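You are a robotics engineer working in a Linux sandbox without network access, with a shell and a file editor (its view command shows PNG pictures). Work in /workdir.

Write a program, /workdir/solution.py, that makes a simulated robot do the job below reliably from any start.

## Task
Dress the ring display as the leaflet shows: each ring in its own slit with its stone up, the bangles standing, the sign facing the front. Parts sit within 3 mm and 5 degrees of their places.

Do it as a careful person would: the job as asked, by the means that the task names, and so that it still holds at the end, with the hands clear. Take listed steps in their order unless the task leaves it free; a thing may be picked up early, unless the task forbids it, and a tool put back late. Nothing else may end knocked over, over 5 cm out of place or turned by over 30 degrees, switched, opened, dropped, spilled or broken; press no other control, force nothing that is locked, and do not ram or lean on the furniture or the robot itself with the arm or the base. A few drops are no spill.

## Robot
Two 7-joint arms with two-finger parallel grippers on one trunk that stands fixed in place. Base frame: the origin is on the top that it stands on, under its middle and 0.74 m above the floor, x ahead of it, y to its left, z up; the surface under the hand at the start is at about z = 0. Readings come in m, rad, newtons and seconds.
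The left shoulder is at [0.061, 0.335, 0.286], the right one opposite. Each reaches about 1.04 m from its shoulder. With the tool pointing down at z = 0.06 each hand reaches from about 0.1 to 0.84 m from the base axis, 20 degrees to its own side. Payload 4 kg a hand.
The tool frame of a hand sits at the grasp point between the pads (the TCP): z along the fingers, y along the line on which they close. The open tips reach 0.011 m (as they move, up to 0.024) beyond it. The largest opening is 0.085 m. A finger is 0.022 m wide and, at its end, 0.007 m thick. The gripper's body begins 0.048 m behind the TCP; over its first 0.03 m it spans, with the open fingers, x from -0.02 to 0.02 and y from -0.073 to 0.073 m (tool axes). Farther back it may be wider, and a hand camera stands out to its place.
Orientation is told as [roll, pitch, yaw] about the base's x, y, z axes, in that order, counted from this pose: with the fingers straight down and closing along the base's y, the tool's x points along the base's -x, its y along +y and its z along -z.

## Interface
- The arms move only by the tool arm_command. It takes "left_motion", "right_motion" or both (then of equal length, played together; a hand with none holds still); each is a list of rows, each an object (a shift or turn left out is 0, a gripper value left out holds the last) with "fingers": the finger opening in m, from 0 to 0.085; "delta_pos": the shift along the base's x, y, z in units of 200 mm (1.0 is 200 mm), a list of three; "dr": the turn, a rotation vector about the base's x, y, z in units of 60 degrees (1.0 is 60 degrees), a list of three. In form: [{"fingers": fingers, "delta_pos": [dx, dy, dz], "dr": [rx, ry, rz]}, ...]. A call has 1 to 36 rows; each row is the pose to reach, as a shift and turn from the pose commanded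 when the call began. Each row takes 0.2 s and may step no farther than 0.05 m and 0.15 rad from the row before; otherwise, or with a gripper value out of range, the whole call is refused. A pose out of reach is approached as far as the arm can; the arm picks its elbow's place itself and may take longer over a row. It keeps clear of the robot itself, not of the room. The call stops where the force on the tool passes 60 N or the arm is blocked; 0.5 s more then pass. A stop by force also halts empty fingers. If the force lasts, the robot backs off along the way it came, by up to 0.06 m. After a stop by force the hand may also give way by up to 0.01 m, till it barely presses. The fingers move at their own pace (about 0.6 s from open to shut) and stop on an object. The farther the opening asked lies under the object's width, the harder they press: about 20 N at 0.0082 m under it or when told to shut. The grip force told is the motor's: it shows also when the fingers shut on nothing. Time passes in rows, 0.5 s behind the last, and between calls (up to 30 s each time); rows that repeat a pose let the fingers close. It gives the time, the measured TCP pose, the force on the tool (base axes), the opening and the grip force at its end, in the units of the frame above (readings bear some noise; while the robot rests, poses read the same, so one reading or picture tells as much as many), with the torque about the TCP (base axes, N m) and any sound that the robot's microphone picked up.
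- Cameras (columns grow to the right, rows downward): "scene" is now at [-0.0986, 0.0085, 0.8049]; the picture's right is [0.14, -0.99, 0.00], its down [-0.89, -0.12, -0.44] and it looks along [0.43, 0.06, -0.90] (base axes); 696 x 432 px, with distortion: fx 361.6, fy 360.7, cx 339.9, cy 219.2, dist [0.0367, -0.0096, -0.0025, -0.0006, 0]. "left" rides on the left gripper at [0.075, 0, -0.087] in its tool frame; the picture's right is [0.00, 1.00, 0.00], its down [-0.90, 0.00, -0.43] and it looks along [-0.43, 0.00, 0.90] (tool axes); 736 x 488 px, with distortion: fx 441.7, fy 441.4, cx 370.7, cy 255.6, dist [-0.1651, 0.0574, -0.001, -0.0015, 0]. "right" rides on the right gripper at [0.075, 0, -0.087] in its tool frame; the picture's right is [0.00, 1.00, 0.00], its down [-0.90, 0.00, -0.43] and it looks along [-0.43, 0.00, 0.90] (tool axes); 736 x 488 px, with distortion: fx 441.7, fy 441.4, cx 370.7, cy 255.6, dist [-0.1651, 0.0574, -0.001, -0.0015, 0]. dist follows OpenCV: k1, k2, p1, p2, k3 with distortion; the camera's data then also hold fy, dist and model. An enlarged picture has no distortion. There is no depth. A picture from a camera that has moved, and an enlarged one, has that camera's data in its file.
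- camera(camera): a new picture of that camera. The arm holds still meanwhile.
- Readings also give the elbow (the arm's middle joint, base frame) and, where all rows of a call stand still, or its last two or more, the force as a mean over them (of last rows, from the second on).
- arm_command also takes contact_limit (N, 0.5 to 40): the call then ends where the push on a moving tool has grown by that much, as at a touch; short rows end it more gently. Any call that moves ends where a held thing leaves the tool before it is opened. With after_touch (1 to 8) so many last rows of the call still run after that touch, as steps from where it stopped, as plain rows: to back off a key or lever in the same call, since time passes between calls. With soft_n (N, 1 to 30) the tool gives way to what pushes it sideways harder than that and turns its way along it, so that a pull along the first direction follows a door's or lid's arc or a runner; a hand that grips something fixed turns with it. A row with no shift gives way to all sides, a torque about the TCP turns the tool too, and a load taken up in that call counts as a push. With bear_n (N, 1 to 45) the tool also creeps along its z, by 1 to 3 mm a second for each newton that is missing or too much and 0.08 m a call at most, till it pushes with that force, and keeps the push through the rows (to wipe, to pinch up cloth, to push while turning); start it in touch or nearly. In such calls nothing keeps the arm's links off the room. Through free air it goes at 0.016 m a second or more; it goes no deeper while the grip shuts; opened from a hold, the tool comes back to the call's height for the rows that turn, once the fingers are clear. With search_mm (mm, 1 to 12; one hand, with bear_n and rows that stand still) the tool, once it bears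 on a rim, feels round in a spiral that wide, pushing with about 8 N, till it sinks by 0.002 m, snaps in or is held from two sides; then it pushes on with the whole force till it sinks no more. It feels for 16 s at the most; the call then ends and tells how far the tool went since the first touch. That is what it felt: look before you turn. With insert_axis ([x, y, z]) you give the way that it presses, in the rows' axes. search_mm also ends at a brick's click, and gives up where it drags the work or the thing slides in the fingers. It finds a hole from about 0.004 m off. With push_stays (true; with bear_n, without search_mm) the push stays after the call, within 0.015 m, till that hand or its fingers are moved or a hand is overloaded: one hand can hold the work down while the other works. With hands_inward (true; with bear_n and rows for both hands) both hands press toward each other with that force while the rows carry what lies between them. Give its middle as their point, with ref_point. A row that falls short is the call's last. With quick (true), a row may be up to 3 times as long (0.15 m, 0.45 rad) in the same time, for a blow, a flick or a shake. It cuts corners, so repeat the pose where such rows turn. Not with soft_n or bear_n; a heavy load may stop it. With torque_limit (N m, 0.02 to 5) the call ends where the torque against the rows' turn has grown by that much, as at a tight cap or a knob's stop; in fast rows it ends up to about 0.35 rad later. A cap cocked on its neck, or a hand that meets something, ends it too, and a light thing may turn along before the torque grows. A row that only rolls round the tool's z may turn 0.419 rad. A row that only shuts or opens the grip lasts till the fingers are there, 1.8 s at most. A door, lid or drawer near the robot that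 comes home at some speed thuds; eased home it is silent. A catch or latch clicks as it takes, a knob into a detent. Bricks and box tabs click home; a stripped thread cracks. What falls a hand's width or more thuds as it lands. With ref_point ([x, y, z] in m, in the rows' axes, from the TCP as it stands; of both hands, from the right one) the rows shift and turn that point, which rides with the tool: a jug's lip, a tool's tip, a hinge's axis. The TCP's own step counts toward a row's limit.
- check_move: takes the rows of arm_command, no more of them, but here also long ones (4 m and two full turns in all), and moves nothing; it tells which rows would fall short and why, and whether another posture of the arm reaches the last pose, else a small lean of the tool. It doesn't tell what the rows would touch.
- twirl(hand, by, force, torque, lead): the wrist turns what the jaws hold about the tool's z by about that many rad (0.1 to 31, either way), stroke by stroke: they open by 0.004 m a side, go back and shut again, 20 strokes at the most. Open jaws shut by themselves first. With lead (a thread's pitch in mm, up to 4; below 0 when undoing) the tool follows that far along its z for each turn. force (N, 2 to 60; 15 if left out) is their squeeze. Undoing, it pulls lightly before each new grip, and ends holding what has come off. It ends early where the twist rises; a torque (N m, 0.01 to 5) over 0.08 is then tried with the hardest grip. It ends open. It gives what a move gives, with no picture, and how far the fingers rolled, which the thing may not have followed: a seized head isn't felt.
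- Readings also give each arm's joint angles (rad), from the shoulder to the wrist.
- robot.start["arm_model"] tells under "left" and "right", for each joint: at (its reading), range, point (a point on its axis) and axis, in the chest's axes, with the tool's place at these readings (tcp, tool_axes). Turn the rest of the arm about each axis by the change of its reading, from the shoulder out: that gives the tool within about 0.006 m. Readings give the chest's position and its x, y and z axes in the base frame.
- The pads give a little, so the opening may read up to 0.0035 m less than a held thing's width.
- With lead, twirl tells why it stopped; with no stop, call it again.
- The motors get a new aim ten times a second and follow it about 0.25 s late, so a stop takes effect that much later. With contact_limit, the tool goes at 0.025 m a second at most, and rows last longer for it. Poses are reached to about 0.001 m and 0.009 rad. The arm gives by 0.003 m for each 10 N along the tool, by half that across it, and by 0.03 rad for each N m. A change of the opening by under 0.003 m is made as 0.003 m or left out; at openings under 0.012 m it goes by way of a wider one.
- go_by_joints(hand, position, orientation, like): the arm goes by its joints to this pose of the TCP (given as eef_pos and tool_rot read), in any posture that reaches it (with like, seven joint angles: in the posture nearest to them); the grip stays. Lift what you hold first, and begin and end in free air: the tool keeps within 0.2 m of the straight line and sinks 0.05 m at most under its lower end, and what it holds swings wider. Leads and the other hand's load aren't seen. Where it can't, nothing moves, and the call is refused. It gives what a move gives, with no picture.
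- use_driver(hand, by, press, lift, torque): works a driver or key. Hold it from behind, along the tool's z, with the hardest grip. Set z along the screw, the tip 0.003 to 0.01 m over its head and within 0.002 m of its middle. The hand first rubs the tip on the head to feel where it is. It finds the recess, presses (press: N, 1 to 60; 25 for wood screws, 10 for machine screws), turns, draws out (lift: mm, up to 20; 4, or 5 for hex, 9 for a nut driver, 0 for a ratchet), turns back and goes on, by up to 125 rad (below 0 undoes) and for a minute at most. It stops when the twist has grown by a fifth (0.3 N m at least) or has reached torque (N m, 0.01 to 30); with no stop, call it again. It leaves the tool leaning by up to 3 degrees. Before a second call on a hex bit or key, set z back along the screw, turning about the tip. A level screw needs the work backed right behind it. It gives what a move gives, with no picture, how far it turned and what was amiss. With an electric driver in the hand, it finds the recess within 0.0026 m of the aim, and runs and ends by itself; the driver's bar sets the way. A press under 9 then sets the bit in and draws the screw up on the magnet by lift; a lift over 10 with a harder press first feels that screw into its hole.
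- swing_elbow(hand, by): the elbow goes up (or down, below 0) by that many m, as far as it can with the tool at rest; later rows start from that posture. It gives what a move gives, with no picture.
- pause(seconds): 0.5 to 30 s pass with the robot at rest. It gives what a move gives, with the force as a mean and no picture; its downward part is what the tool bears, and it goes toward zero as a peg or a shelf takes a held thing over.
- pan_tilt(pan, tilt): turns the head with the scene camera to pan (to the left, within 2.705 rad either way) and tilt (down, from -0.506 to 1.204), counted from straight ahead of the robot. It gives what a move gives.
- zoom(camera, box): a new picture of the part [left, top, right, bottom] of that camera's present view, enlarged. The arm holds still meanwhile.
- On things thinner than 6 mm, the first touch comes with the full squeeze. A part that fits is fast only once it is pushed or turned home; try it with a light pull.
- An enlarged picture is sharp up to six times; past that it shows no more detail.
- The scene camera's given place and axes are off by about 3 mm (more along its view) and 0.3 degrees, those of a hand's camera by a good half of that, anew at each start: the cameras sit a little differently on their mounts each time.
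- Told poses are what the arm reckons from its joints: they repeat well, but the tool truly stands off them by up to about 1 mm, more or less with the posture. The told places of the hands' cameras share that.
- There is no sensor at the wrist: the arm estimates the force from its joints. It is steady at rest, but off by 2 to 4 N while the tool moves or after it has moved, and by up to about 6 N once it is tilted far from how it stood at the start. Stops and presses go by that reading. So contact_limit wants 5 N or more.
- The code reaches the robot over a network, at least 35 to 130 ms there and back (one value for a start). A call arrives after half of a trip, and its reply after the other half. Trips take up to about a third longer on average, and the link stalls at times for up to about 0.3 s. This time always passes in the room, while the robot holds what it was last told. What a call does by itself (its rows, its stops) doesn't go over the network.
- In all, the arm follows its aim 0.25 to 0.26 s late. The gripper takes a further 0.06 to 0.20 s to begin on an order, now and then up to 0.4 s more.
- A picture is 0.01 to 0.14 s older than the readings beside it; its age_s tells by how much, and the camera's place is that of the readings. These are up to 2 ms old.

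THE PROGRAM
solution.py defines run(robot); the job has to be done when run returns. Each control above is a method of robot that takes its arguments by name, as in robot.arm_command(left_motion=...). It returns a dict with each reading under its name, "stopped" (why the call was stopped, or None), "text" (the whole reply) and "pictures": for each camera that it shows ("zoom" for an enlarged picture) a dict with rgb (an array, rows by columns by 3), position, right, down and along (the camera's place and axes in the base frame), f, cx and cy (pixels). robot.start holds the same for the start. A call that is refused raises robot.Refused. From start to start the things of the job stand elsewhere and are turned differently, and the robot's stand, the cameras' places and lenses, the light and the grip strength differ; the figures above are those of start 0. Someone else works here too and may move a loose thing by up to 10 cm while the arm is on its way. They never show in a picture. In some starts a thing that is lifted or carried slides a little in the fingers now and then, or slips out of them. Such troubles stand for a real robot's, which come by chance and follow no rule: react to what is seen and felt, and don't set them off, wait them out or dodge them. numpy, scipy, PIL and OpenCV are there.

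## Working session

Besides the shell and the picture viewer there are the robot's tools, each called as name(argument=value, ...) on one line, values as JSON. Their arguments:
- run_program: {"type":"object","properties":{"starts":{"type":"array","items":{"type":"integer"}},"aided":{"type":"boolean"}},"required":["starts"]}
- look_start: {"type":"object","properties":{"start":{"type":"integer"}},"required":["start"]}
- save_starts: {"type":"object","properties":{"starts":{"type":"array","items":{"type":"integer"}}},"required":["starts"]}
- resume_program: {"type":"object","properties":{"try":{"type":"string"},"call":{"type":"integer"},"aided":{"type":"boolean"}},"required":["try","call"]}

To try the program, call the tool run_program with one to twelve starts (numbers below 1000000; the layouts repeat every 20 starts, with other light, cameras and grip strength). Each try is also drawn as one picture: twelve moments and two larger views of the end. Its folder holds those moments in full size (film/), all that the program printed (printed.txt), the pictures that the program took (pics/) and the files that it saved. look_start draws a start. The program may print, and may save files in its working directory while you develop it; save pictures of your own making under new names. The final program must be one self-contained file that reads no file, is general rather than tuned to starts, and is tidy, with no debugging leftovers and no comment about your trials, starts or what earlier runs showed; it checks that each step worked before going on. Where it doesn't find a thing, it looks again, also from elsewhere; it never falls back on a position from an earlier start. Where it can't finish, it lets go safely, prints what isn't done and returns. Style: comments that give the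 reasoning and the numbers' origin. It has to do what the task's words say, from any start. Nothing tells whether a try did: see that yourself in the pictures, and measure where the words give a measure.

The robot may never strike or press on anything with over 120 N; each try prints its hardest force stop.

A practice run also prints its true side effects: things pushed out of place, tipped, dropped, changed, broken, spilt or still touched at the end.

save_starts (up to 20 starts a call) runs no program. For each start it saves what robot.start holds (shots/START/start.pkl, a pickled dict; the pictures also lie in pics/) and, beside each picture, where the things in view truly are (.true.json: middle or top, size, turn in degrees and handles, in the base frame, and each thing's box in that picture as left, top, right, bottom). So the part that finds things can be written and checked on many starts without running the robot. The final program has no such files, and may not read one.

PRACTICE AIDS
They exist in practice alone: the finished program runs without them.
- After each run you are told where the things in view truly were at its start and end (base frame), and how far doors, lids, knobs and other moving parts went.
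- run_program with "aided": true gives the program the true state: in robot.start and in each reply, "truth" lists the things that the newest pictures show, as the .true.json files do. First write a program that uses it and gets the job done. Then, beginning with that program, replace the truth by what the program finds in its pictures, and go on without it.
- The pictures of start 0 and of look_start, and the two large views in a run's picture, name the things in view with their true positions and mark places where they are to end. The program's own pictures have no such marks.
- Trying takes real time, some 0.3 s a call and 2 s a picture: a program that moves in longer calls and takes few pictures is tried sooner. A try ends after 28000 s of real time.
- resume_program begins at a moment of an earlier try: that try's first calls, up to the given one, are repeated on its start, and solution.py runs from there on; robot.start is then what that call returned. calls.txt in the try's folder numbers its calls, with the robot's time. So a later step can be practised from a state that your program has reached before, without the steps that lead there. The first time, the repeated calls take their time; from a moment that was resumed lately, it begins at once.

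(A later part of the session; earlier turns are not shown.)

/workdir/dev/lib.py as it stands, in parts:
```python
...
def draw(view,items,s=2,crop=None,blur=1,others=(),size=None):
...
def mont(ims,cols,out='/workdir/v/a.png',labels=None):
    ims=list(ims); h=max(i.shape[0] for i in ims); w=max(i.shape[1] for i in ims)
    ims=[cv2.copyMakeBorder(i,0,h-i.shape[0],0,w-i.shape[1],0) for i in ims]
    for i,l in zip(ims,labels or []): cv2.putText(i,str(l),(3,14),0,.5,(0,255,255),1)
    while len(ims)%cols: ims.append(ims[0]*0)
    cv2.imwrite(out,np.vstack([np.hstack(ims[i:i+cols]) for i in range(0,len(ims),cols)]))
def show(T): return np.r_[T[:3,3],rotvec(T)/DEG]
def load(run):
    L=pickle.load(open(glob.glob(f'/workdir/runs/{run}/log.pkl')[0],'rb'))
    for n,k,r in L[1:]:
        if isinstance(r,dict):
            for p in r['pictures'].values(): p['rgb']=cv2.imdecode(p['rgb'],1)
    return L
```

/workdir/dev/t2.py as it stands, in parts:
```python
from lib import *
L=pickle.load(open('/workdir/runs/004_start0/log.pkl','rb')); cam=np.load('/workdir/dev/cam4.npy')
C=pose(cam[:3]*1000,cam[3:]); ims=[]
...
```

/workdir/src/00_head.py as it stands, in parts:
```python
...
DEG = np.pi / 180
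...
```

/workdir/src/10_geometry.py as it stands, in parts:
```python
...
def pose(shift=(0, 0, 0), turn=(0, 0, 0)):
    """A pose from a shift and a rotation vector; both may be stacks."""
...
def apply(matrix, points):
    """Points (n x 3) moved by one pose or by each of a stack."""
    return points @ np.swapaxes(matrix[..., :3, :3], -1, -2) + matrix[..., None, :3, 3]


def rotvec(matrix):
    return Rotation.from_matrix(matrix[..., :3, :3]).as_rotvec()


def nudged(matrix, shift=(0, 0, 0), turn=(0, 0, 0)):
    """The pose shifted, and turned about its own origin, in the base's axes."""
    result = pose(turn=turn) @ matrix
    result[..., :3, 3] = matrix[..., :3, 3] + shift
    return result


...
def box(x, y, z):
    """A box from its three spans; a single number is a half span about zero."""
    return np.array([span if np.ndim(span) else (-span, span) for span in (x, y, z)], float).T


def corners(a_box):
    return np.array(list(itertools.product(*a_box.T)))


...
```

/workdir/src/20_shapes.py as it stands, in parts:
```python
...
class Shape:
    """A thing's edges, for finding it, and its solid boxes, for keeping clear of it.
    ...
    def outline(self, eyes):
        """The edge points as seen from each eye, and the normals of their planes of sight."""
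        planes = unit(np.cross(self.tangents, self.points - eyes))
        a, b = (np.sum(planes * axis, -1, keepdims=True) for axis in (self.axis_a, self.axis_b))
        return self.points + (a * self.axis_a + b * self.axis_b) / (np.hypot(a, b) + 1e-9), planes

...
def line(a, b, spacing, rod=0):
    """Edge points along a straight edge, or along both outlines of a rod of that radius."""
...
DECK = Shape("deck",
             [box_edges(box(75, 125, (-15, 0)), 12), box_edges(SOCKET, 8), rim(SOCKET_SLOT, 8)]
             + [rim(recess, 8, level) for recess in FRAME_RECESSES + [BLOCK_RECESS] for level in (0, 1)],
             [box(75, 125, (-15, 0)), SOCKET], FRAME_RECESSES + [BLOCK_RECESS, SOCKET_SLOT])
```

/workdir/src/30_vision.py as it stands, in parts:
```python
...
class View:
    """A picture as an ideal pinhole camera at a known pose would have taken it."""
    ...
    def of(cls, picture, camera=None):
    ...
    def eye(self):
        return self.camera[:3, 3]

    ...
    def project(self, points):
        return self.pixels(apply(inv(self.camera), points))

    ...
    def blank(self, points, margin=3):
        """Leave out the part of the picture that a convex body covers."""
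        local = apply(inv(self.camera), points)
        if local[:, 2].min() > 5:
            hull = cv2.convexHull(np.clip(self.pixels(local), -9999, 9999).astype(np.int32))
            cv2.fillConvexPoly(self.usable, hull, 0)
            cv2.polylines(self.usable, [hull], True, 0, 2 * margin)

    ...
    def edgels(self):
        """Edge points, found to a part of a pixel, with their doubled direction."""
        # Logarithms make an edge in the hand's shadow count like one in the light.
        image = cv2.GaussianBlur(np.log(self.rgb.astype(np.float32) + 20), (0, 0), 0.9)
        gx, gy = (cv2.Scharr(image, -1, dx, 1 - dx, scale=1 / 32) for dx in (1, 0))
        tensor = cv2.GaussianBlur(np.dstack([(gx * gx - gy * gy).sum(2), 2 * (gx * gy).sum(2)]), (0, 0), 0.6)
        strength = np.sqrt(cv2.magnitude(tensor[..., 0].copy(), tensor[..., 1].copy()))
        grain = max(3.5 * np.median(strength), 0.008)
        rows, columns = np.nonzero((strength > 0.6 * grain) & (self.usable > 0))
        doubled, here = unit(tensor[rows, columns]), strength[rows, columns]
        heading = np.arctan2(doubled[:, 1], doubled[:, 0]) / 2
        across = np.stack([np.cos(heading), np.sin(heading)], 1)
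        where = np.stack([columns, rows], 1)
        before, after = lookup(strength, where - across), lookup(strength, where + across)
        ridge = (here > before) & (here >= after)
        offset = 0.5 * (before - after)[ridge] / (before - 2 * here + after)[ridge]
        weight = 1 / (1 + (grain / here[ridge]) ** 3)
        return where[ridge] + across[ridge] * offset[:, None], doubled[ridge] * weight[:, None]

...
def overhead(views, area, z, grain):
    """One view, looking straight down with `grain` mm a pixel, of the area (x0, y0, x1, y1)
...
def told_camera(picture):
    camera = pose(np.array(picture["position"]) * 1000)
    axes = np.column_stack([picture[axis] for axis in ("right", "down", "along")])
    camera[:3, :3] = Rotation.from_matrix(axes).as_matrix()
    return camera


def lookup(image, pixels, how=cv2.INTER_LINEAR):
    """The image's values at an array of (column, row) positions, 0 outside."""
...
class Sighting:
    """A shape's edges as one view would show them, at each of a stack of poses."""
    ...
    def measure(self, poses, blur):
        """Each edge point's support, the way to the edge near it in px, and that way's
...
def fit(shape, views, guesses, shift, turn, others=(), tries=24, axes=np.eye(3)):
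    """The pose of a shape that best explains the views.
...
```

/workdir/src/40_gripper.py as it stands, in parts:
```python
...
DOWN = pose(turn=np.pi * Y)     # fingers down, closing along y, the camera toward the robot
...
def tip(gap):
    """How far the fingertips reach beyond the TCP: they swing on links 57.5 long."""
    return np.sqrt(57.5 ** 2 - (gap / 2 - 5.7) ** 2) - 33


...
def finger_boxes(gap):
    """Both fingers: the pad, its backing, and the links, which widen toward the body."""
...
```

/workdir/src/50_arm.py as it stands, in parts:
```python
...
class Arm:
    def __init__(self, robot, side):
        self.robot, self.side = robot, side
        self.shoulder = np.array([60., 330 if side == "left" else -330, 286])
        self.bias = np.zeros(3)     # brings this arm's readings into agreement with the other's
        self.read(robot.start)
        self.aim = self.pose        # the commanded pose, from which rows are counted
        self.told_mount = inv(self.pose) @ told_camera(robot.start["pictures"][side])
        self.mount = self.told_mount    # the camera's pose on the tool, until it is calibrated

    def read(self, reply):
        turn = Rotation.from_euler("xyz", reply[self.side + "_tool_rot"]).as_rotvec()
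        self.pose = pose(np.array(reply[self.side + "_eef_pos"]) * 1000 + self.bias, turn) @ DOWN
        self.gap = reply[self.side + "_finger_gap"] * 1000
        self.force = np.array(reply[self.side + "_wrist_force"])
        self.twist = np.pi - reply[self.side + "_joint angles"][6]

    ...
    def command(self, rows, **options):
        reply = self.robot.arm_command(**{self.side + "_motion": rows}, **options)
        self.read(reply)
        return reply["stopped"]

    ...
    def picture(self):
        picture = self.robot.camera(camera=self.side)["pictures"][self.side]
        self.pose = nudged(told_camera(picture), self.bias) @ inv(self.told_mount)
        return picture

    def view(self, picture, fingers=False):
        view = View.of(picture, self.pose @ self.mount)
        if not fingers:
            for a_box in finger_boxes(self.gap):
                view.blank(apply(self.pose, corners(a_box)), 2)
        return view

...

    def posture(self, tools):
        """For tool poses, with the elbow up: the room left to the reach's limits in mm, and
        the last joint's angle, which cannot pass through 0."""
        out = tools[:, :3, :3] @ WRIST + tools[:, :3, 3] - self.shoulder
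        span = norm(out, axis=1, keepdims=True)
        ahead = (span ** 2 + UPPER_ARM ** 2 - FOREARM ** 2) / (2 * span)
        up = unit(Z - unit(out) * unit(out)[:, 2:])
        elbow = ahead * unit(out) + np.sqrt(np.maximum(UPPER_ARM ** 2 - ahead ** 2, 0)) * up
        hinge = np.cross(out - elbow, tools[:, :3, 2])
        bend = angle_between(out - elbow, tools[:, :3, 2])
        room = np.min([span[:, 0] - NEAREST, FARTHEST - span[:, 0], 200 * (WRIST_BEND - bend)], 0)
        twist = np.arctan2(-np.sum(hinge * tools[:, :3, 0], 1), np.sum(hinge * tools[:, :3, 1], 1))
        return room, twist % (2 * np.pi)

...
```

View /workdir/v/a.png

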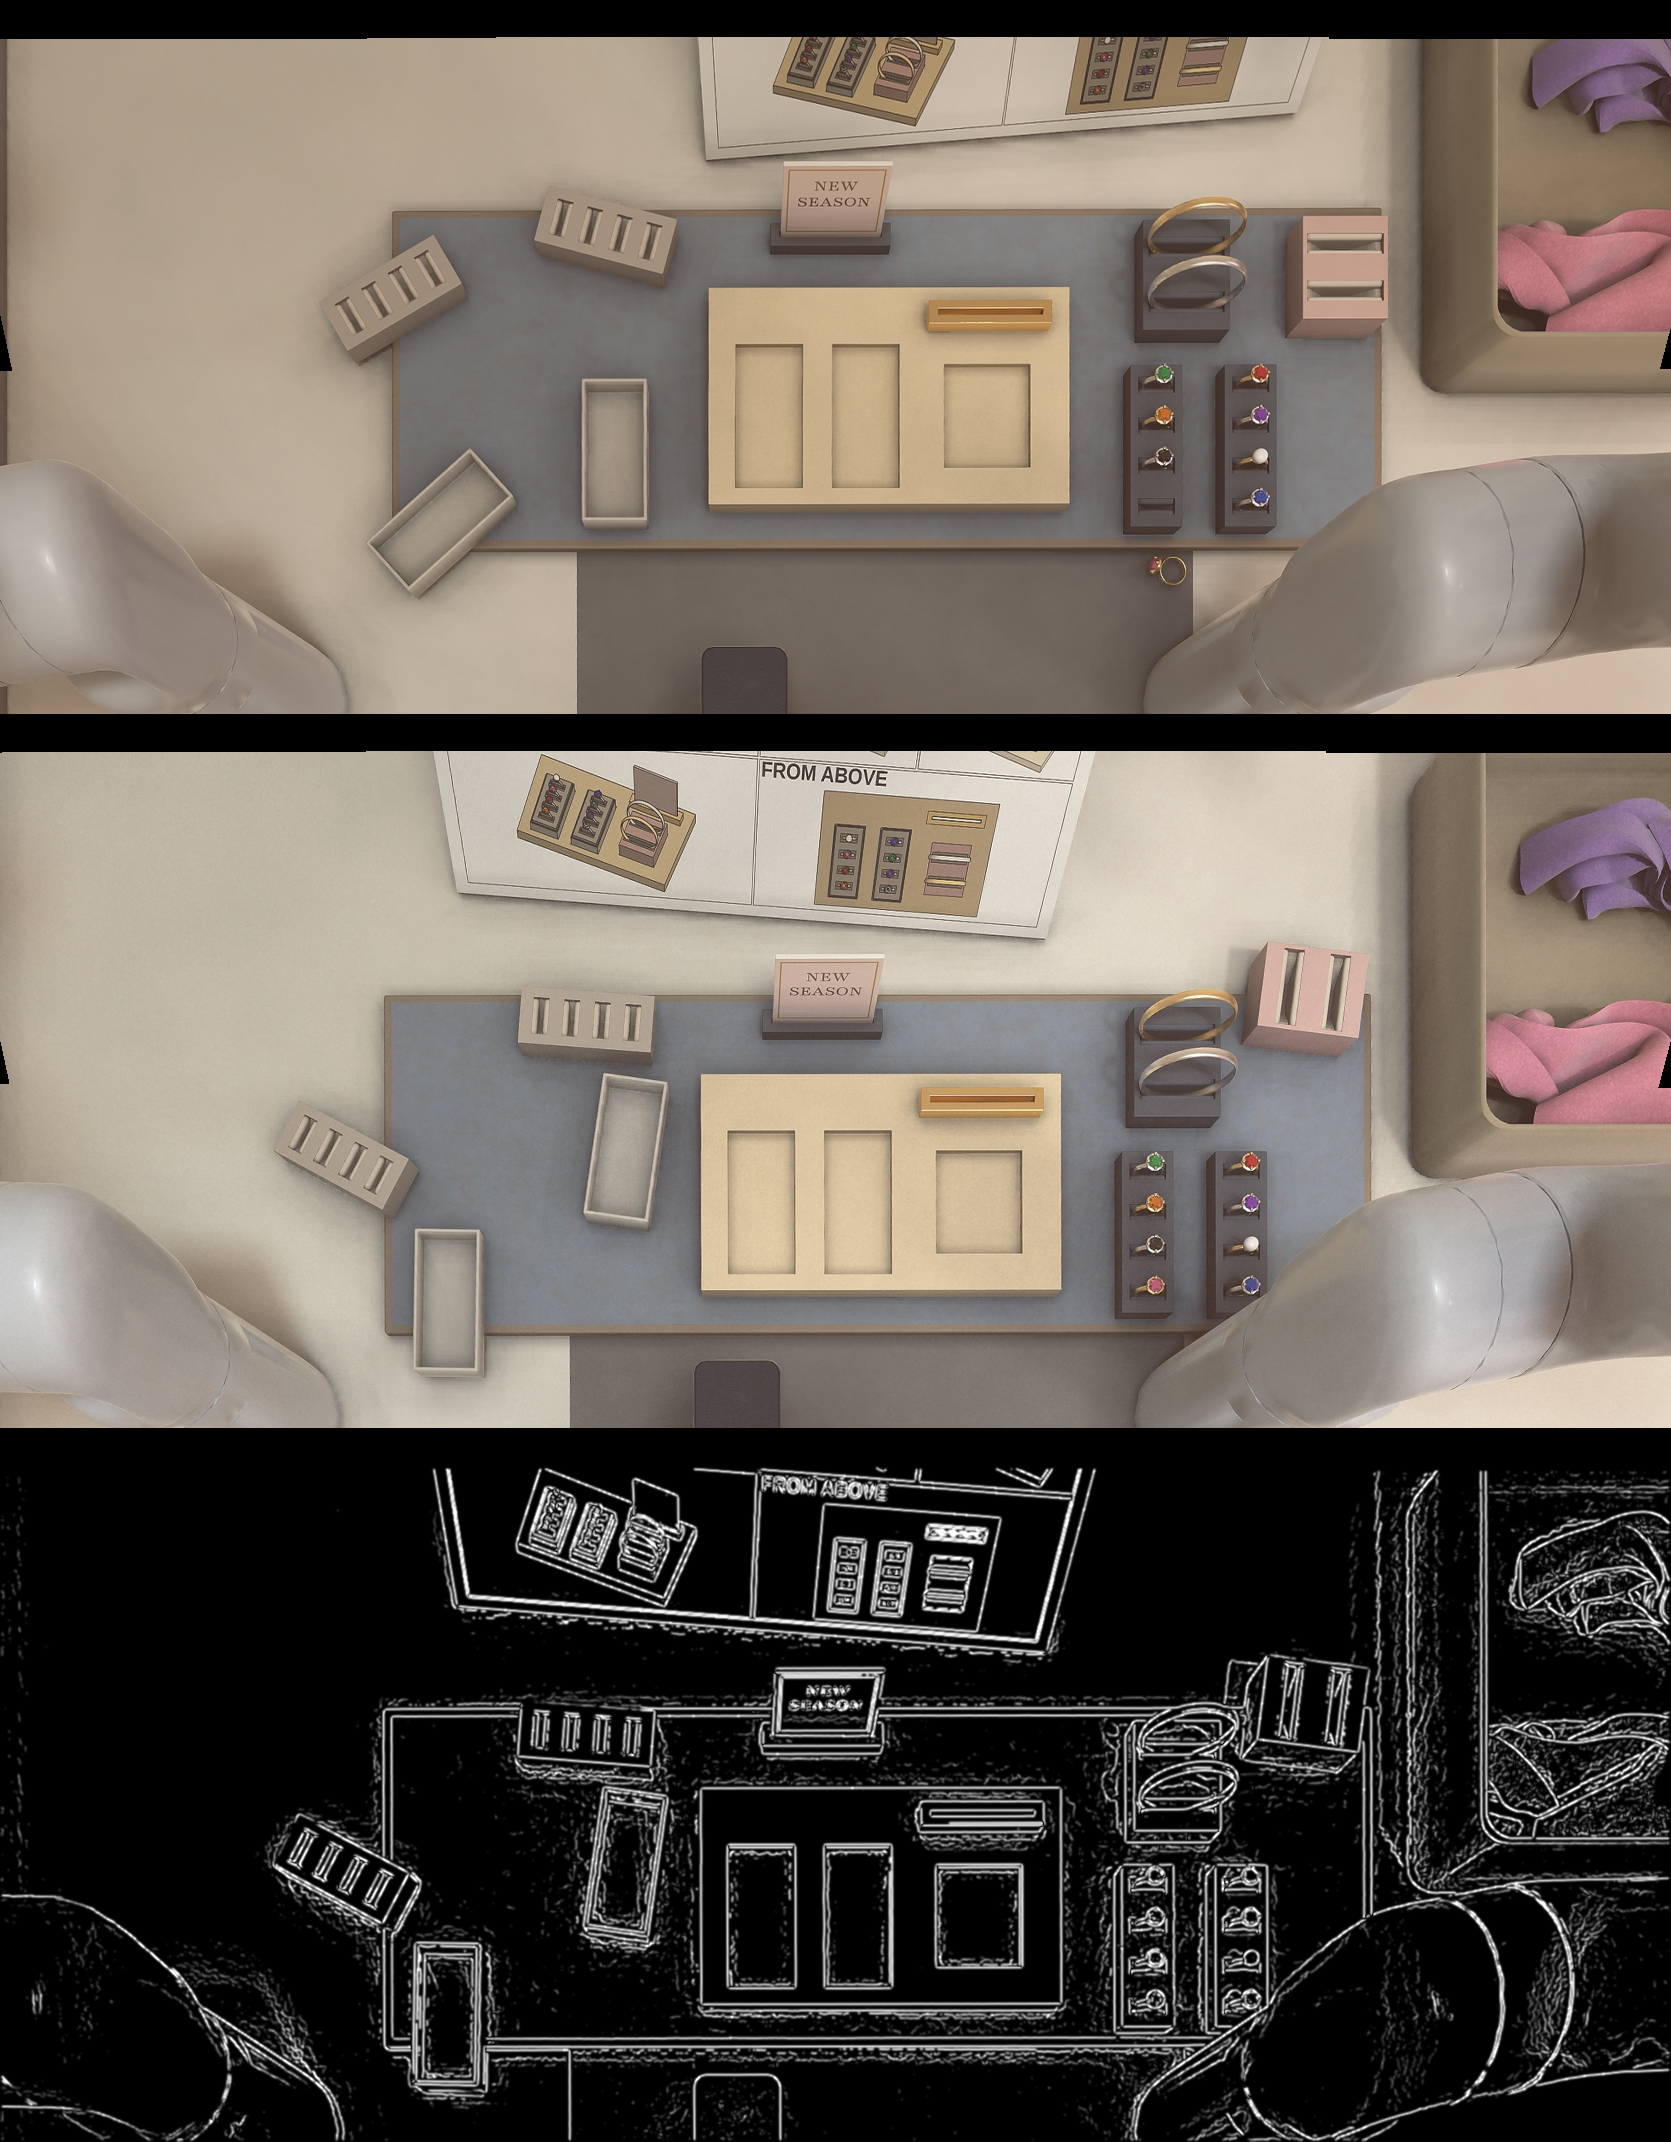

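```bash
cd /workdir; python - <<'E'
s=open('src/30_vision.py').read()
s=s.replace('''        weight = 1 / (1 + (grain / here[ridge]) ** 3)
''','''        # The soft rim of a shadow does not stand out from the slope beside it.
        beside = np.minimum(lookup(strength, where - 3 * across), lookup(strength, where + 3 * across))
        weight = 1 / (1 + (grain / np.maximum(here - beside, 1e-4)[ridge]) ** 3)
''').replace("grain = max(3.5 * np.median(strength), 0.008)","grain = max(2.5 * np.median(strength), 0.006)")
open('src/30_vision.py','w').write(s)
E
cat >> dev/lib.py <<'E'
def hand_views(L,fingers=False,mount=None):
    rb=types.SimpleNamespace(start=L[0][2]); A={k:Arm(rb,k) for k in ('left','right')}; out=[]
    if mount is not None: A['left'].mount=mount
    for i,(n,k,r) in enumerate(L):
        if n=='arm_command' and isinstance(r,dict):
            for a in A.values(): a.read(r)
        if n=='camera' and k['camera']!='scene':
            a=A[k['camera']]; p=r['pictures'][a.side]; a.pose=told_camera(p)@inv(a.told_mount)
            v=a.view(p,fingers); v.tool=a.pose; v.gap=a.gap; v.i=i; v.truth=r.get('truth'); v.side=a.side; out.append(v)
    return out
def old_views(run='004_start0',fingers=False):
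    C=np.load('/workdir/dev/cam4.npy'); C=pose(C[:3]*1000,C[3:]); out=[]
    for p in pickle.load(open(f'/workdir/runs/{run}/log.pkl','rb')):
        v=View.of(p,told_camera(p)@C); T=pose(p['tcp']*1000); T[:3,:3]=p['R']; v.tool=T; v.gap=p['gap']*1000; v.truth=p.get('truth')
        if not fingers:
            for b in finger_boxes(v.gap): v.blank(apply(T,corners(b)),2)
        out.append(v)
    return out
def plane(view,T,lo,hi,s,grid):
    a,b=np.meshgrid(np.arange(lo[0],hi[0],s),np.arange(hi[1],lo[1],-s))
    u=view.project(apply(T,np.stack([a,b,0*a],-1).reshape(-1,3))).reshape(a.shape+(2,)).astype(np.float32)
    im=cv2.remap(view.rgb,u,None,cv2.INTER_CUBIC)[...,::-1].copy()
    for x in np.arange(np.ceil(lo[0]/grid)*grid,hi[0],grid): c=int(round((x-lo[0])/s)); im[::6,min(c,im.shape[1]-1)]=(0,255,0); cv2.putText(im,'%.0f'%x,(c,10),0,.35,(0,0,255))
    for x in np.arange(np.ceil(lo[1]/grid)*grid,hi[1],grid): c=int(round((hi[1]-x)/s)); im[min(c,im.shape[0]-1),::6]=(0,255,0); cv2.putText(im,'%.0f'%x,(0,c),0,.35,(0,0,255))
    return im
def tune(make,p0,groups,blurs=(3,1.8,1,1),sig=3.,others=None):
    """groups: [views, pose, shift slack, turn slack]; joint GN over params and poses; make(p,g)->Shape"""
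    names=list(p0); p=np.array([p0[k] for k in names],float); G=[list(g) for g in groups]; T0=[g[1].copy() for g in G]; n=len(p)
    for blur in blurs:
        for it in range(4):
            N=n+6*len(G); H=np.zeros((N,N)); b=np.zeros(N); H[:n,:n]+=np.eye(n)/sig**2; q=[]
            for gi,g in enumerate(G):
                mk=lambda p:make(types.SimpleNamespace(**dict(zip(names,p))),g); sh=mk(p); alt=[mk(p+1e-4*np.eye(n)[j]) for j in range(n)]; T=g[1]
                ix=np.r_[np.arange(n),n+6*gi+np.arange(6)]; sl=np.r_[np.broadcast_to(g[2],3),np.broadcast_to(g[3],3)]
                d=inv(T0[gi])@T; H[ix[n:],ix[n:]]+=1/sl**2; b[ix[n:]]-=np.r_[d[:3,3],rotvec(d)]/sl**2
                for v in g[0]:
                    sg=Sighting(v,sh,T[None],others(g) if others else ()); s,w,J=[x[0] for x in sg.measure(T[None],blur)]; e=apply(inv(T),v.eye[None])[None]; P=sh.outline(e)[0][0]
                    Jp=np.stack([((a.outline(e)[0][0]-P)/1e-4*J[:,:3]).sum(1) if len(a.points)==len(P) else 0*s for a in alt],1); J=np.hstack([Jp,J]); W=s*4/blur**2
                    H[np.ix_(ix,ix)]+=J.T@(J*W[:,None]); b[ix]+=J.T@(W*w); q.append(s.sum()/max(sg.seen.sum(),1))
            st=np.linalg.solve(H,b); p+=st[:n]
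            for gi,g in enumerate(G): g[1]=g[1]@pose(st[n+6*gi:][:3],st[n+6*gi:][3:6])
    sd=np.sqrt(np.diag(inv(H)))
    print(' '.join('%s=%.2f(%.2f)'%(k,x,e) for k,x,e in zip(names,p,sd)),'| q %.2f'%np.mean(q))
    return types.SimpleNamespace(**dict(zip(names,p))),[g[1] for g in G]
E
cat > dev/t5.py <<'E'
from lib import *
V=old_views(fingers=True)
def make(p,g):
    gap=g[0][0].gap; y,z=gap/2,tip(gap)+p.dz; E=[]
    for s in (1,-1):
        M=np.array([1,s,1])
        E+=[line(M*(p.hx,y+p.out,z-12),M*(p.hx,y+p.out,z-4),2),line(M*(-p.hx,y+p.inn,z-30),M*(-p.hx,y+p.inn,z-5),2),line(M*(-7,y+p.inn,z),M*(7,y+p.inn,z),1.5)]
        e=line(M*(p.hx-p.r,y+1.5,z-p.r),M*(p.hx-p.r,y+6,z-p.r),1,p.r); E.append(e[e[:,4]<0] if 1 else e)
    return Shape('f',E,[box(1,1,1)],opaque=False)
G=[[[V[i]],V[i].tool,.01,.0001] for i in (0,3,9,10,11,12,13)]
p,T=tune(make,dict(hx=11,out=7.2,inn=.3,dz=0,r=4),G)
ims=[draw(g[0][0],[(make(p,g),t)],s=4)[1150:1900,750:2500] for g,t in zip(G,T)]
mont([cv2.resize(ims[i],None,fx=.5,fy=.5,interpolation=cv2.INTER_AREA) for i in (2,6)],2,'/workdir/v/a1.png')
for g in G:
    f=fit(make(p,g),g[0],g[1],2,.004); print(round(g[0][0].gap,1),show(inv(g[1])@f.pose),round(f.quality,2))
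# leaflet
ims=[]
for s,c,yaw in ((24,(557,-175),4),(29,(511,-19),-5)):
    L=load(f'010_start{s}'); v=View.of([r['pictures']['zoom'] for n,k,r in L if n=='zoom'][0])
    sl=27*DEG; T=pose((*c,0),Z*yaw*DEG)@pose((-96.5,0,0),Y*sl); F=np.eye(4); F[:3,:3]=np.column_stack([-Y,Z,-X])
    ims.append(plane(v,T@F,(-230,-20),(230,330),.55,20))
mont(ims,2,'/workdir/v/a2.png')
a,b=cv2.imread('/workdir/v/a1.png'),cv2.imread('/workdir/v/a2.png'); mont([a,b],1); im=cv2.imread('/workdir/v/a.png'); cv2.imwrite('/workdir/v/a.png',np.vstack([im[:a.shape[0]],im[b.shape[0]:]]))
E
cd dev; python t5.py
```

```text
hx=11.18(0.07) out=7.36(0.05) inn=0.75(0.03) dz=2.71(0.09) r=4.19(0.13) | q 0.39
85.3 [-0.01  0.25 -0.73 -0.03 -0.01  0.09] 0.72
85.3 [-2.54  0.64 -0.95 -0.07  0.    0.15] 0.7
85.3 [ 0.11  0.34 -0.71 -0.04  0.01  0.09] 0.77
65.2 [-0.11  0.46 -0.29 -0.03  0.06  0.1 ] 0.77
45.2 [-0.65  0.46  0.65 -0.03  0.08  0.08] 0.76
30.4 [-1.92  0.42  2.91 -0.03  0.15  0.07] 0.72
20.4 [-3.29  0.39  5.26 -0.03  0.1   0.03] 0.65
```

View /workdir/v/a.png

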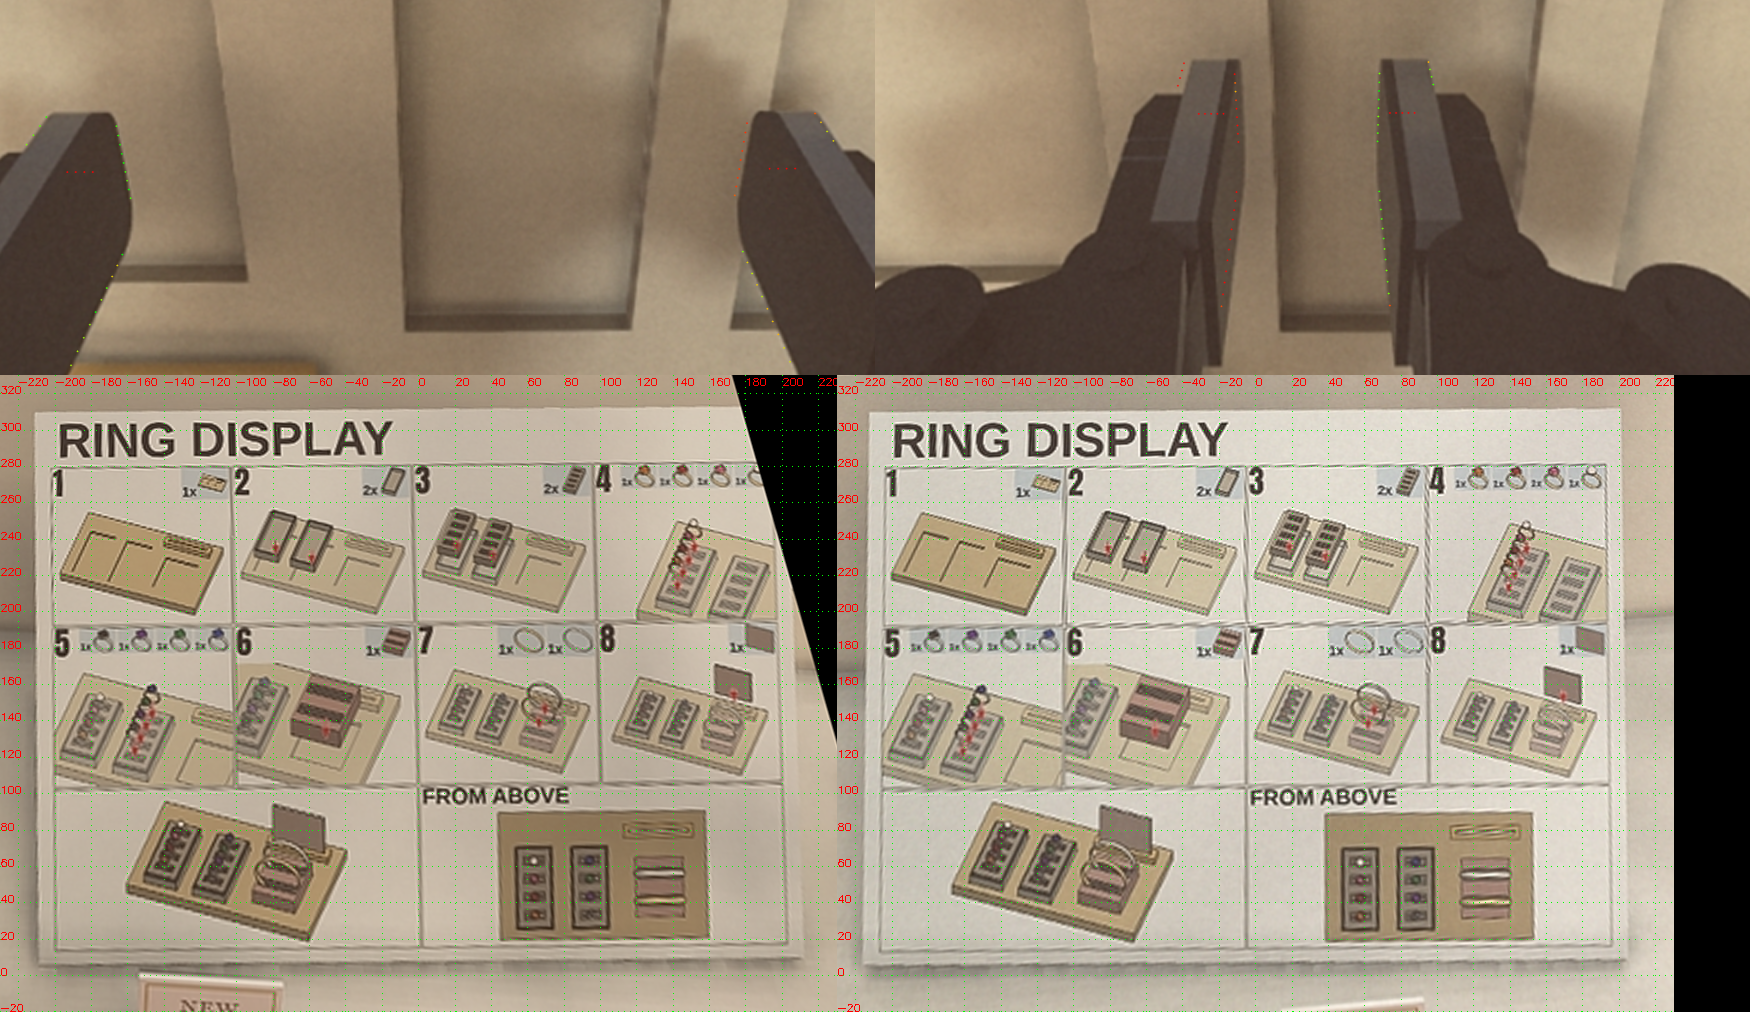

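```bash
cd /workdir; cat > dev/t5.py <<'E'
from lib import *
V=old_views(fingers=True)
def make(p,g):
    gap=g[0][0].gap; y,z=gap/2,tip(gap)+p.dz; E=[]
    for s in (1,-1):
        M=np.array([1,s,1])
        E+=[line(M*(p.hx,y+p.out,z-12),M*(p.hx,y+p.out,z-4),2),line(M*(-p.hx,y+p.inn,z-30),M*(-p.hx,y+p.inn,z-5),2),line(M*(-7,y+p.inn,z),M*(7,y+p.inn,z),1.5)]
        e=line(M*(p.hx-p.r,y+1.5,z-p.r),M*(p.hx-p.r,y+6,z-p.r),.5,p.r); E.append(e[e[:,4]>0])
    return Shape('f',E,[box(1,1,1)],opaque=False)
G=[[[V[i]],V[i].tool,.5,.0001] for i in (0,9,10,11,12,13)]
p,T=tune(make,dict(hx=11,out=7.2,inn=.3,dz=0,r=4),G)
for g,t in zip(G,T): print(round(g[0][0].gap,1),show(inv(g[1])@t))
for i in (0,1,2,3,4,5,6,7,8,9,10,11,12,13,17,23,26,28,31):
    g=[[V[i]]]; f=fit(make(p,g),g[0],V[i].tool,2,.004); print(i,round(V[i].gap,1),show(inv(V[i].tool)@f.pose),round(f.quality,2))
for s in (24,25,34,38):
    L=load(f'010_start{s}'); W=hand_views(L,True); rb=types.SimpleNamespace(start=L[0][2]); a=Arm(rb,'left'); v=a.view(L[0][2]['pictures']['left'],True); v.tool=a.pose; v.gap=a.gap
    for v in [v]+W[:3]:
        f=fit(make(p,[[v]]),[v],v.tool,2,.004); print(s,round(v.gap,1),show(inv(v.tool)@f.pose),round(f.quality,2))
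E
cd dev; python t5.py
```

```text
hx=10.84(0.07) out=6.97(0.09) inn=0.19(0.04) dz=1.14(0.29) r=4.49(0.28) | q 0.81
85.3 [ 0.77  0.25 -0.47 -0.   -0.    0.  ]
85.3 [ 0.9   0.34 -0.43 -0.    0.    0.  ]
65.2 [ 0.94  0.47 -0.53 -0.    0.    0.  ]
45.2 [ 0.86  0.49 -0.33 -0.   -0.    0.  ]
30.4 [ 0.34  0.48  0.7  -0.    0.    0.  ]
20.4 [ 0.08  0.48  1.06 -0.    0.    0.  ]
0 85.3 [ 0.75  0.3  -0.5  -0.   -0.02  0.15] 0.75
1 85.3 [ 0.03  1.07 -0.45 -0.05 -0.03  0.18] 0.82
2 85.3 [-0.83  1.24 -0.36  0.06  0.05  0.23] 0.84
3 85.3 [-1.79  0.72 -0.74 -0.02 -0.03  0.26] 0.75
4 85.3 [-1.65 -0.72 -0.35 -0.13  0.1  -0.35] 0.74
5 85.3 [-0.93 -1.23 -0.46 -0.02  0.02  0.1 ] 0.75
6 85.3 [-1.98 -0.59 -0.33 -0.14  0.11 -0.14] 0.77
7 85.3 [-1.76 -0.52 -0.04  0.04  0.    0.17] 0.86
8 85.3 [ 1.05  0.53 -0.52 -0.08  0.01  0.16] 0.82
9 85.3 [ 0.9   0.39 -0.47 -0.01  0.02  0.16] 0.8
10 65.2 [ 0.96  0.51 -0.55 -0.02  0.    0.17] 0.83
11 45.2 [ 0.9   0.5  -0.38 -0.04 -0.03  0.08] 0.84
12 30.4 [ 0.31  0.48  0.76 -0.04  0.02  0.12] 0.86
13 20.4 [-0.07  0.47  1.32 -0.04  0.02  0.1 ] 0.84
17 84.8 [ 1.2   0.58 -0.6  -0.02  0.01  0.13] 0.7
23 84.8 [-1.69 -0.64 -0.51 -0.   -0.    0.08] 0.83
26 84.8 [ 0.93  0.38 -0.28 -0.    0.04  0.22] 0.83
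28 84.8 [ 0.81  0.24 -0.12 -0.03  0.    0.25] 0.84
31 84.8 [-1.19  1.75 -0.26 -0.09  0.07  0.27] 0.72
24 85.3 [-3.2  -1.51 -0.93  0.09 -0.09 -0.14] 0.82
24 85.3 [-3.23 -1.49 -0.93  0.06 -0.06 -0.13] 0.79
24 30.3 [-3.51 -1.49 -0.46  0.12 -0.03  0.  ] 0.77
24 24.5 [-4.05 -1.48  0.73  0.01  0.01  0.01] 0.43
25 85.0 [ 0.87  0.14 -1.13  0.06 -0.05  0.11] 0.84
25 85.0 [ 0.88  0.14 -1.15  0.03 -0.04  0.1 ] 0.79
25 30.0 [-0.09  0.17  1.08  0.04  0.07  0.49] 0.7
25 24.2 [-0.93  0.12  2.59 -0.04  0.06  0.03] 0.56
34 85.2 [-0.56  0.01  2.11  0.02  0.1  -0.04] 0.81
34 85.2 [-0.62 -0.02  2.09 -0.03  0.04 -0.11] 0.81
34 29.5 [-0.66  0.06  3.   -0.02  0.03  0.53] 0.72
34 23.5 [ 3.21 -0.63 -3.76  0.18 -0.02 -0.12] 0.43
38 85.2 [-2.93 -1.7   0.36 -0.03  0.03 -0.02] 0.74
38 85.2 [-2.9  -1.72  0.42 -0.05  0.05 -0.09] 0.83
38 29.5 [-3.27 -1.66  1.33 -0.03  0.    0.33] 0.75
38 23.5 [-3.48 -1.69  1.76 -0.05  0.01  0.01] 0.55
```

```bash
cd /workdir; cat > dev/t6.py <<'E'
from lib import *
for s in (24,25,38,34):
    L=load(f'010_start{s}'); rb=types.SimpleNamespace(start=L[0][2]); a=Arm(rb,'left'); M0=a.told_mount; print(s,'start',show(M0),'right',show(Arm(rb,'right').told_mount))
    if s in (34,24): continue
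    for n,k,r in L:
        if n=='arm_command': a.read(r)
        if n=='camera' and k['camera']=='left':
            C=told_camera(r['pictures']['left']); N=M0.copy(); N[:3,3]=(75,0,-87)
            print('   yaw %4.0f'%(rotvec(a.pose@DOWN)[2]/DEG),'base shift',(C-a.pose@N)[:3,3],'rot in tool',rotvec(inv(a.pose)@C@inv(M0))/DEG)
E
cd dev; python t6.py
```

```text
24 start [ 74.1   -0.6  -87.2  -19.96 -20.04  88.34] right [ 75.7    0.5  -87.8  -19.92 -20.07  88.37]
25 start [ 75.2    1.1  -87.2  -19.85 -20.02  88.44] right [ 74.82  -0.78 -87.65 -19.9  -19.92  88.4 ]
   yaw    0 base shift [0.27 1.2  0.55] rot in tool [-0.05  0.06 -0.06]
   yaw    0 base shift [-0.1   1.09  0.2 ] rot in tool [-0.01 -0.04 -0.04]
   yaw    0 base shift [-0.2   1.18  0.4 ] rot in tool [-0.07  0.01 -0.01]
   yaw    0 base shift [0.   1.08 0.6 ] rot in tool [-0.08 -0.01 -0.  ]
   yaw -180 base shift [-0.    0.93  0.6 ] rot in tool [-0.11 -0.09 -0.01]
   yaw   90 base shift [-0.19  1.2   0.3 ] rot in tool [-0.14  0.02 -0.02]
   yaw   90 base shift [-0.16  0.8   0.3 ] rot in tool [-0.09 -0.02  0.04]
   yaw   -0 base shift [-0.05  1.13  0.2 ] rot in tool [-0.02  0.01 -0.05]
38 start [ 75.1   -1.   -87.5  -19.93 -19.93  88.38] right [ 75.12   0.58 -87.25 -19.92 -19.95  88.49]
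   yaw   -0 base shift [-0.1  -1.23  0.5 ] rot in tool [-0.01  0.02  0.09]
   yaw   -0 base shift [-0.3  -1.28  0.4 ] rot in tool [-0.04  0.01  0.  ]
   yaw    0 base shift [ 0.3  -0.95  0.6 ] rot in tool [-0.1   0.01  0.03]
   yaw    0 base shift [-0.1  -1.35  0.3 ] rot in tool [-0.09  0.03  0.05]
   yaw  180 base shift [-0.15 -0.93  0.5 ] rot in tool [ 0.01 -0.06  0.03]
   yaw   90 base shift [-0.12 -1.24  0.33] rot in tool [-0.12 -0.16  0.04]
   yaw   -0 base shift [-0.4  -1.25  0.1 ] rot in tool [-0.07 -0.04  0.01]
34 start [ 74.41  -0.8  -87.47 -19.9  -19.95  88.31] right [ 75.33   0.15 -87.55 -19.94 -19.93  88.26]
```

```bash
cd /workdir; python - <<'E'
s=open('src/50_arm.py').read()
s=s.replace('''        self.told_mount = inv(self.pose) @ told_camera(robot.start["pictures"][side])
        self.mount = self.told_mount    # the camera's pose on the tool, until it is calibrated
''','''        self.mount = inv(self.pose) @ told_camera(robot.start["pictures"][side])
''')
s=s.replace('''        picture = self.robot.camera(camera=self.side)["pictures"][self.side]
        self.pose = nudged(told_camera(picture), self.bias) @ inv(self.told_mount)
        return picture
''','''        # The arm creeps on by some tenths of a mm after a move.
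        self.read(self.robot.pause(seconds=0.5))
        return self.robot.camera(camera=self.side)["pictures"][self.side]
''')
s=s.replace('''    def posture(self, tools):''','''    def calibrate(self, picture):
        """Correct the camera's place on the tool by where the open fingers show. That puts
        its error near zero just where it matters, between the fingertips."""
        found = fit(finger_outline(self.gap), [self.view(picture, True)], self.pose, 2.5, 0.2 * DEG, tries=60)
        if found.quality > 0.55:
            self.mount = inv(found.pose) @ self.pose @ self.mount
        return found.quality > 0.55

    def posture(self, tools):''')
open('src/50_arm.py','w').write(s)
s=open('src/40_gripper.py').read()
s+='''def finger_outline(gap):
    """The edges of the pads that stand against the background in the hand's own camera."""
    inner, outer, end, edges = gap / 2 + 0.2, gap / 2 + 7, tip(gap) + 0.6, []
    for side in (1, -1):
        # The tip's corner is rounded; only its outer outline is real.
        corner = line((6.5, side * (inner + 1.3), end - 4.5), (6.5, side * (outer - 1), end - 4.5), 0.5, 4.5)
        edges += [corner[corner[:, 4] > 0],
                  line((11, side * outer, end - 12), (11, side * outer, end - 4), 2),
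                  line((-11, side * inner, end - 30), (-11, side * inner, end - 5), 2),
                  line((-7, side * inner, end), (7, side * inner, end), 1.5)]
    return Shape("fingers", edges, finger_boxes(gap), opaque=False)


'''
open('src/40_gripper.py','w').write(s)
s=open('dev/lib.py').read()
a=s.index('def hand_views'); b=s.index('def plane')
s=s[:a]+'''def hand_views(L,fingers=False):
    rb=types.SimpleNamespace(start=L[0][2]); A={k:Arm(rb,k) for k in ('left','right')}; out=[]; N={}; done=set()
    for k,a in A.items():
        n=a.mount.copy(); n[:3,3]=(75,0,-87.4); N[k]=(n,(a.pose@a.mount-a.pose@n)[:3,3])
    for i,(n,k,r) in enumerate(L):
        if n in('arm_command','pause') and isinstance(r,dict):
            for a in A.values(): a.read(r)
        if n=='camera' and k['camera']!='scene':
            a=A[k['camera']]; p=r['pictures'][a.side]
            if L[i-1][0]!='pause': a.pose=nudged(told_camera(p),-N[a.side][1])@inv(N[a.side][0])
            if a.side not in done and a.gap>80 and a.calibrate(p): done.add(a.side)
            v=a.view(p,fingers); v.tool=a.pose; v.gap=a.gap; v.i=i; v.truth=r.get('truth'); v.side=a.side; out.append(v)
    return out
def old_views(run='004_start0',fingers=False):
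    C=np.load('/workdir/dev/cam4.npy'); C=pose(C[:3]*1000,C[3:]); out=[]
    for p in pickle.load(open(f'/workdir/runs/{run}/log.pkl','rb')):
        v=View.of(p,nudged(told_camera(p),(1.33,-.3,-.05))@C); T=pose(p['tcp']*1000); T[:3,:3]=p['R']; v.tool=T; v.gap=p['gap']*1000; v.truth=p.get('truth')
        if not fingers:
            for b in finger_boxes(v.gap): v.blank(apply(T,corners(b)),2)
        out.append(v)
    return out
SH={24:(0,-100,0),25:(0,0,0),29:(-50,-100,0),31:(0,50,0),34:(0,0,0),38:(0,0,0)}
def mosaic(s,grain=.7):
    L=load(f'010_start{s}'); Zs=[r['pictures']['zoom'] for n,k,r in L if n=='zoom']
    return overhead([View.of(z) for z in Zs[1:]],(50,-650,550,520),20,grain),View.of(Zs[0]),View.of([r['pictures']['scene'] for n,k,r in L if n=='camera'][0] if 0 else [r['pictures']['scene'] for n,k,r in L if n=='camera' and k['camera']=='scene'][0])
Ob=lambda shape,T:types.SimpleNamespace(shape=shape,pose=T)
'''+s[b:]
open('dev/lib.py','w').write(s)
E
cat > dev/t7.py <<'E'
from lib import *
for s in (24,25,34,38,31):
    W=hand_views(load(f'010_start{s}')); D=pose(np.add((268,0,24),SH[s]))
    for v in W:
        f=fit(DECK,[v],D,2,.3*DEG)
        if f.coverage>.25: print(s,'yaw %4.0f z %3.0f'%(rotvec(v.tool@DOWN)[2]/DEG,v.tool[2,3]),show(inv(D)@f.pose),'q %.2f c %.2f'%(f.quality,f.coverage))
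    m=mosaic(s)[0]; f=fit(DECK,[m],D,(5,5,.5),(.002,.002,.02)); print(s,'scene',show(inv(D)@f.pose),round(f.quality,2))
V=old_views(); D=pose((268,0,24))
for v in V[:9]: f=fit(DECK,[v],D,2,.3*DEG); print('old',show(inv(D)@f.pose),round(f.quality,2))
f=fit(finger_outline(85.3),[old_views(fingers=True)[9]],V[9].tool,2,.004); print(show(inv(V[9].tool)@f.pose))
E
cd dev; python t7.py
```

```text
24 yaw   -0 z 110 [ 0.32  0.25  0.18 -0.08 -0.2  -0.02] q 0.79 c 0.71
24 yaw   -0 z  70 [ 0.07  0.15  0.17 -0.07 -0.17  0.05] q 0.74 c 0.59
24 yaw   -0 z 110 [ 0.41  0.02  0.01 -0.04 -0.13 -0.02] q 0.72 c 0.31
24 yaw   90 z 140 [ 0.42 -0.17  0.04  0.04  0.01 -0.07] q 0.79 c 0.50
24 yaw   -0 z 140 [ 0.2   0.09  0.39 -0.03 -0.02  0.  ] q 0.82 c 0.37
24 scene [ 2.82 -1.14  1.13 -0.09 -0.11  0.1 ] 0.8
25 yaw    0 z 110 [-0.61 -0.18  0.03 -0.14  0.17 -0.05] q 0.76 c 0.68
25 yaw    0 z  70 [-0.42 -0.09  0.02 -0.13  0.18 -0.05] q 0.73 c 0.58
25 yaw    0 z 110 [-0.26  0.04 -1.42 -0.04  0.12 -0.12] q 0.74 c 0.29
25 yaw   90 z 140 [-0.21 -1.07  0.09 -0.26  0.01 -0.14] q 0.79 c 0.48
25 yaw    0 z 140 [-1.01 -0.31  0.73 -0.09  0.01 -0.06] q 0.82 c 0.34
25 scene [ 0.13  1.35  0.81 -0.02 -0.    0.07] 0.81
34 yaw    0 z 110 [-0.82 -0.26  0.05 -0.1   0.06 -0.06] q 0.81 c 0.68
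34 yaw    0 z  70 [-0.67 -0.13  0.27 -0.06  0.03 -0.04] q 0.74 c 0.59
34 yaw    0 z 109 [-0.29 -0.05 -0.8   0.02  0.06 -0.1 ] q 0.75 c 0.28
34 yaw   90 z 140 [-0.77 -1.28  0.15 -0.17  0.1  -0.12] q 0.78 c 0.49
34 yaw   -0 z 140 [-1.18 -0.28  0.39 -0.03  0.06 -0.06] q 0.81 c 0.36
34 scene [ 1.08 -0.22  0.68 -0.01 -0.02 -0.19] 0.82
38 yaw   -0 z 110 [-0.77 -0.2  -0.16  0.01  0.04 -0.  ] q 0.81 c 0.72
38 yaw   -0 z  70 [-0.6   0.01 -0.1   0.03  0.03 -0.  ] q 0.76 c 0.60
38 yaw   -0 z 110 [-0.08  0.28 -0.58  0.08 -0.03 -0.06] q 0.73 c 0.31
38 yaw   90 z 140 [-0.27 -0.42  0.05 -0.04  0.16 -0.09] q 0.79 c 0.50
38 yaw   -0 z 139 [-0.73 -0.08 -0.2  -0.    0.06  0.01] q 0.76 c 0.36
38 scene [ 0.7   1.59  1.8  -0.01 -0.2  -0.02] 0.69
31 yaw   -0 z 110 [-1.11  0.48 -0.76 -0.04  0.08  0.  ] q 0.78 c 0.68
31 yaw   -0 z  70 [-0.64  0.42 -0.79 -0.    0.08 -0.  ] q 0.73 c 0.59
31 yaw   -0 z 110 [-0.28  0.63 -1.32 -0.03  0.01 -0.07] q 0.73 c 0.29
31 yaw   90 z 140 [-0.31  0.4  -1.2  -0.04  0.07 -0.06] q 0.76 c 0.49
31 yaw    0 z 140 [-0.69  0.56 -0.46 -0.02  0.07  0.03] q 0.77 c 0.36
31 scene [-1.84  4.33 -0.64 -0.02  0.09 -0.1 ] 0.82
old [ 0.04 -0.13 -0.11  0.04 -0.01 -0.07] 0.83
old [-0.04 -0.   -0.04 -0.04 -0.1  -0.09] 0.87
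old [ 0.08 -0.18  0.16 -0.04  0.03 -0.1 ] 0.78
old [-0.09  0.04  0.15  0.01 -0.   -0.08] 0.88
old [-0.19 -0.1   0.06  0.   -0.08 -0.09] 0.79
old [ 0.11  0.05 -0.07 -0.04 -0.07 -0.07] 0.85
old [-0.13 -0.05  0.22 -0.01  0.07 -0.03] 0.72
old [ 0.12  0.01 -0.03 -0.04  0.06 -0.03] 0.73
old [ 0.03  0.04 -0.18 -0.07 -0.06 -0.1 ] 0.75
[-0.47  0.09  0.04 -0.02 -0.22  0.15]
```

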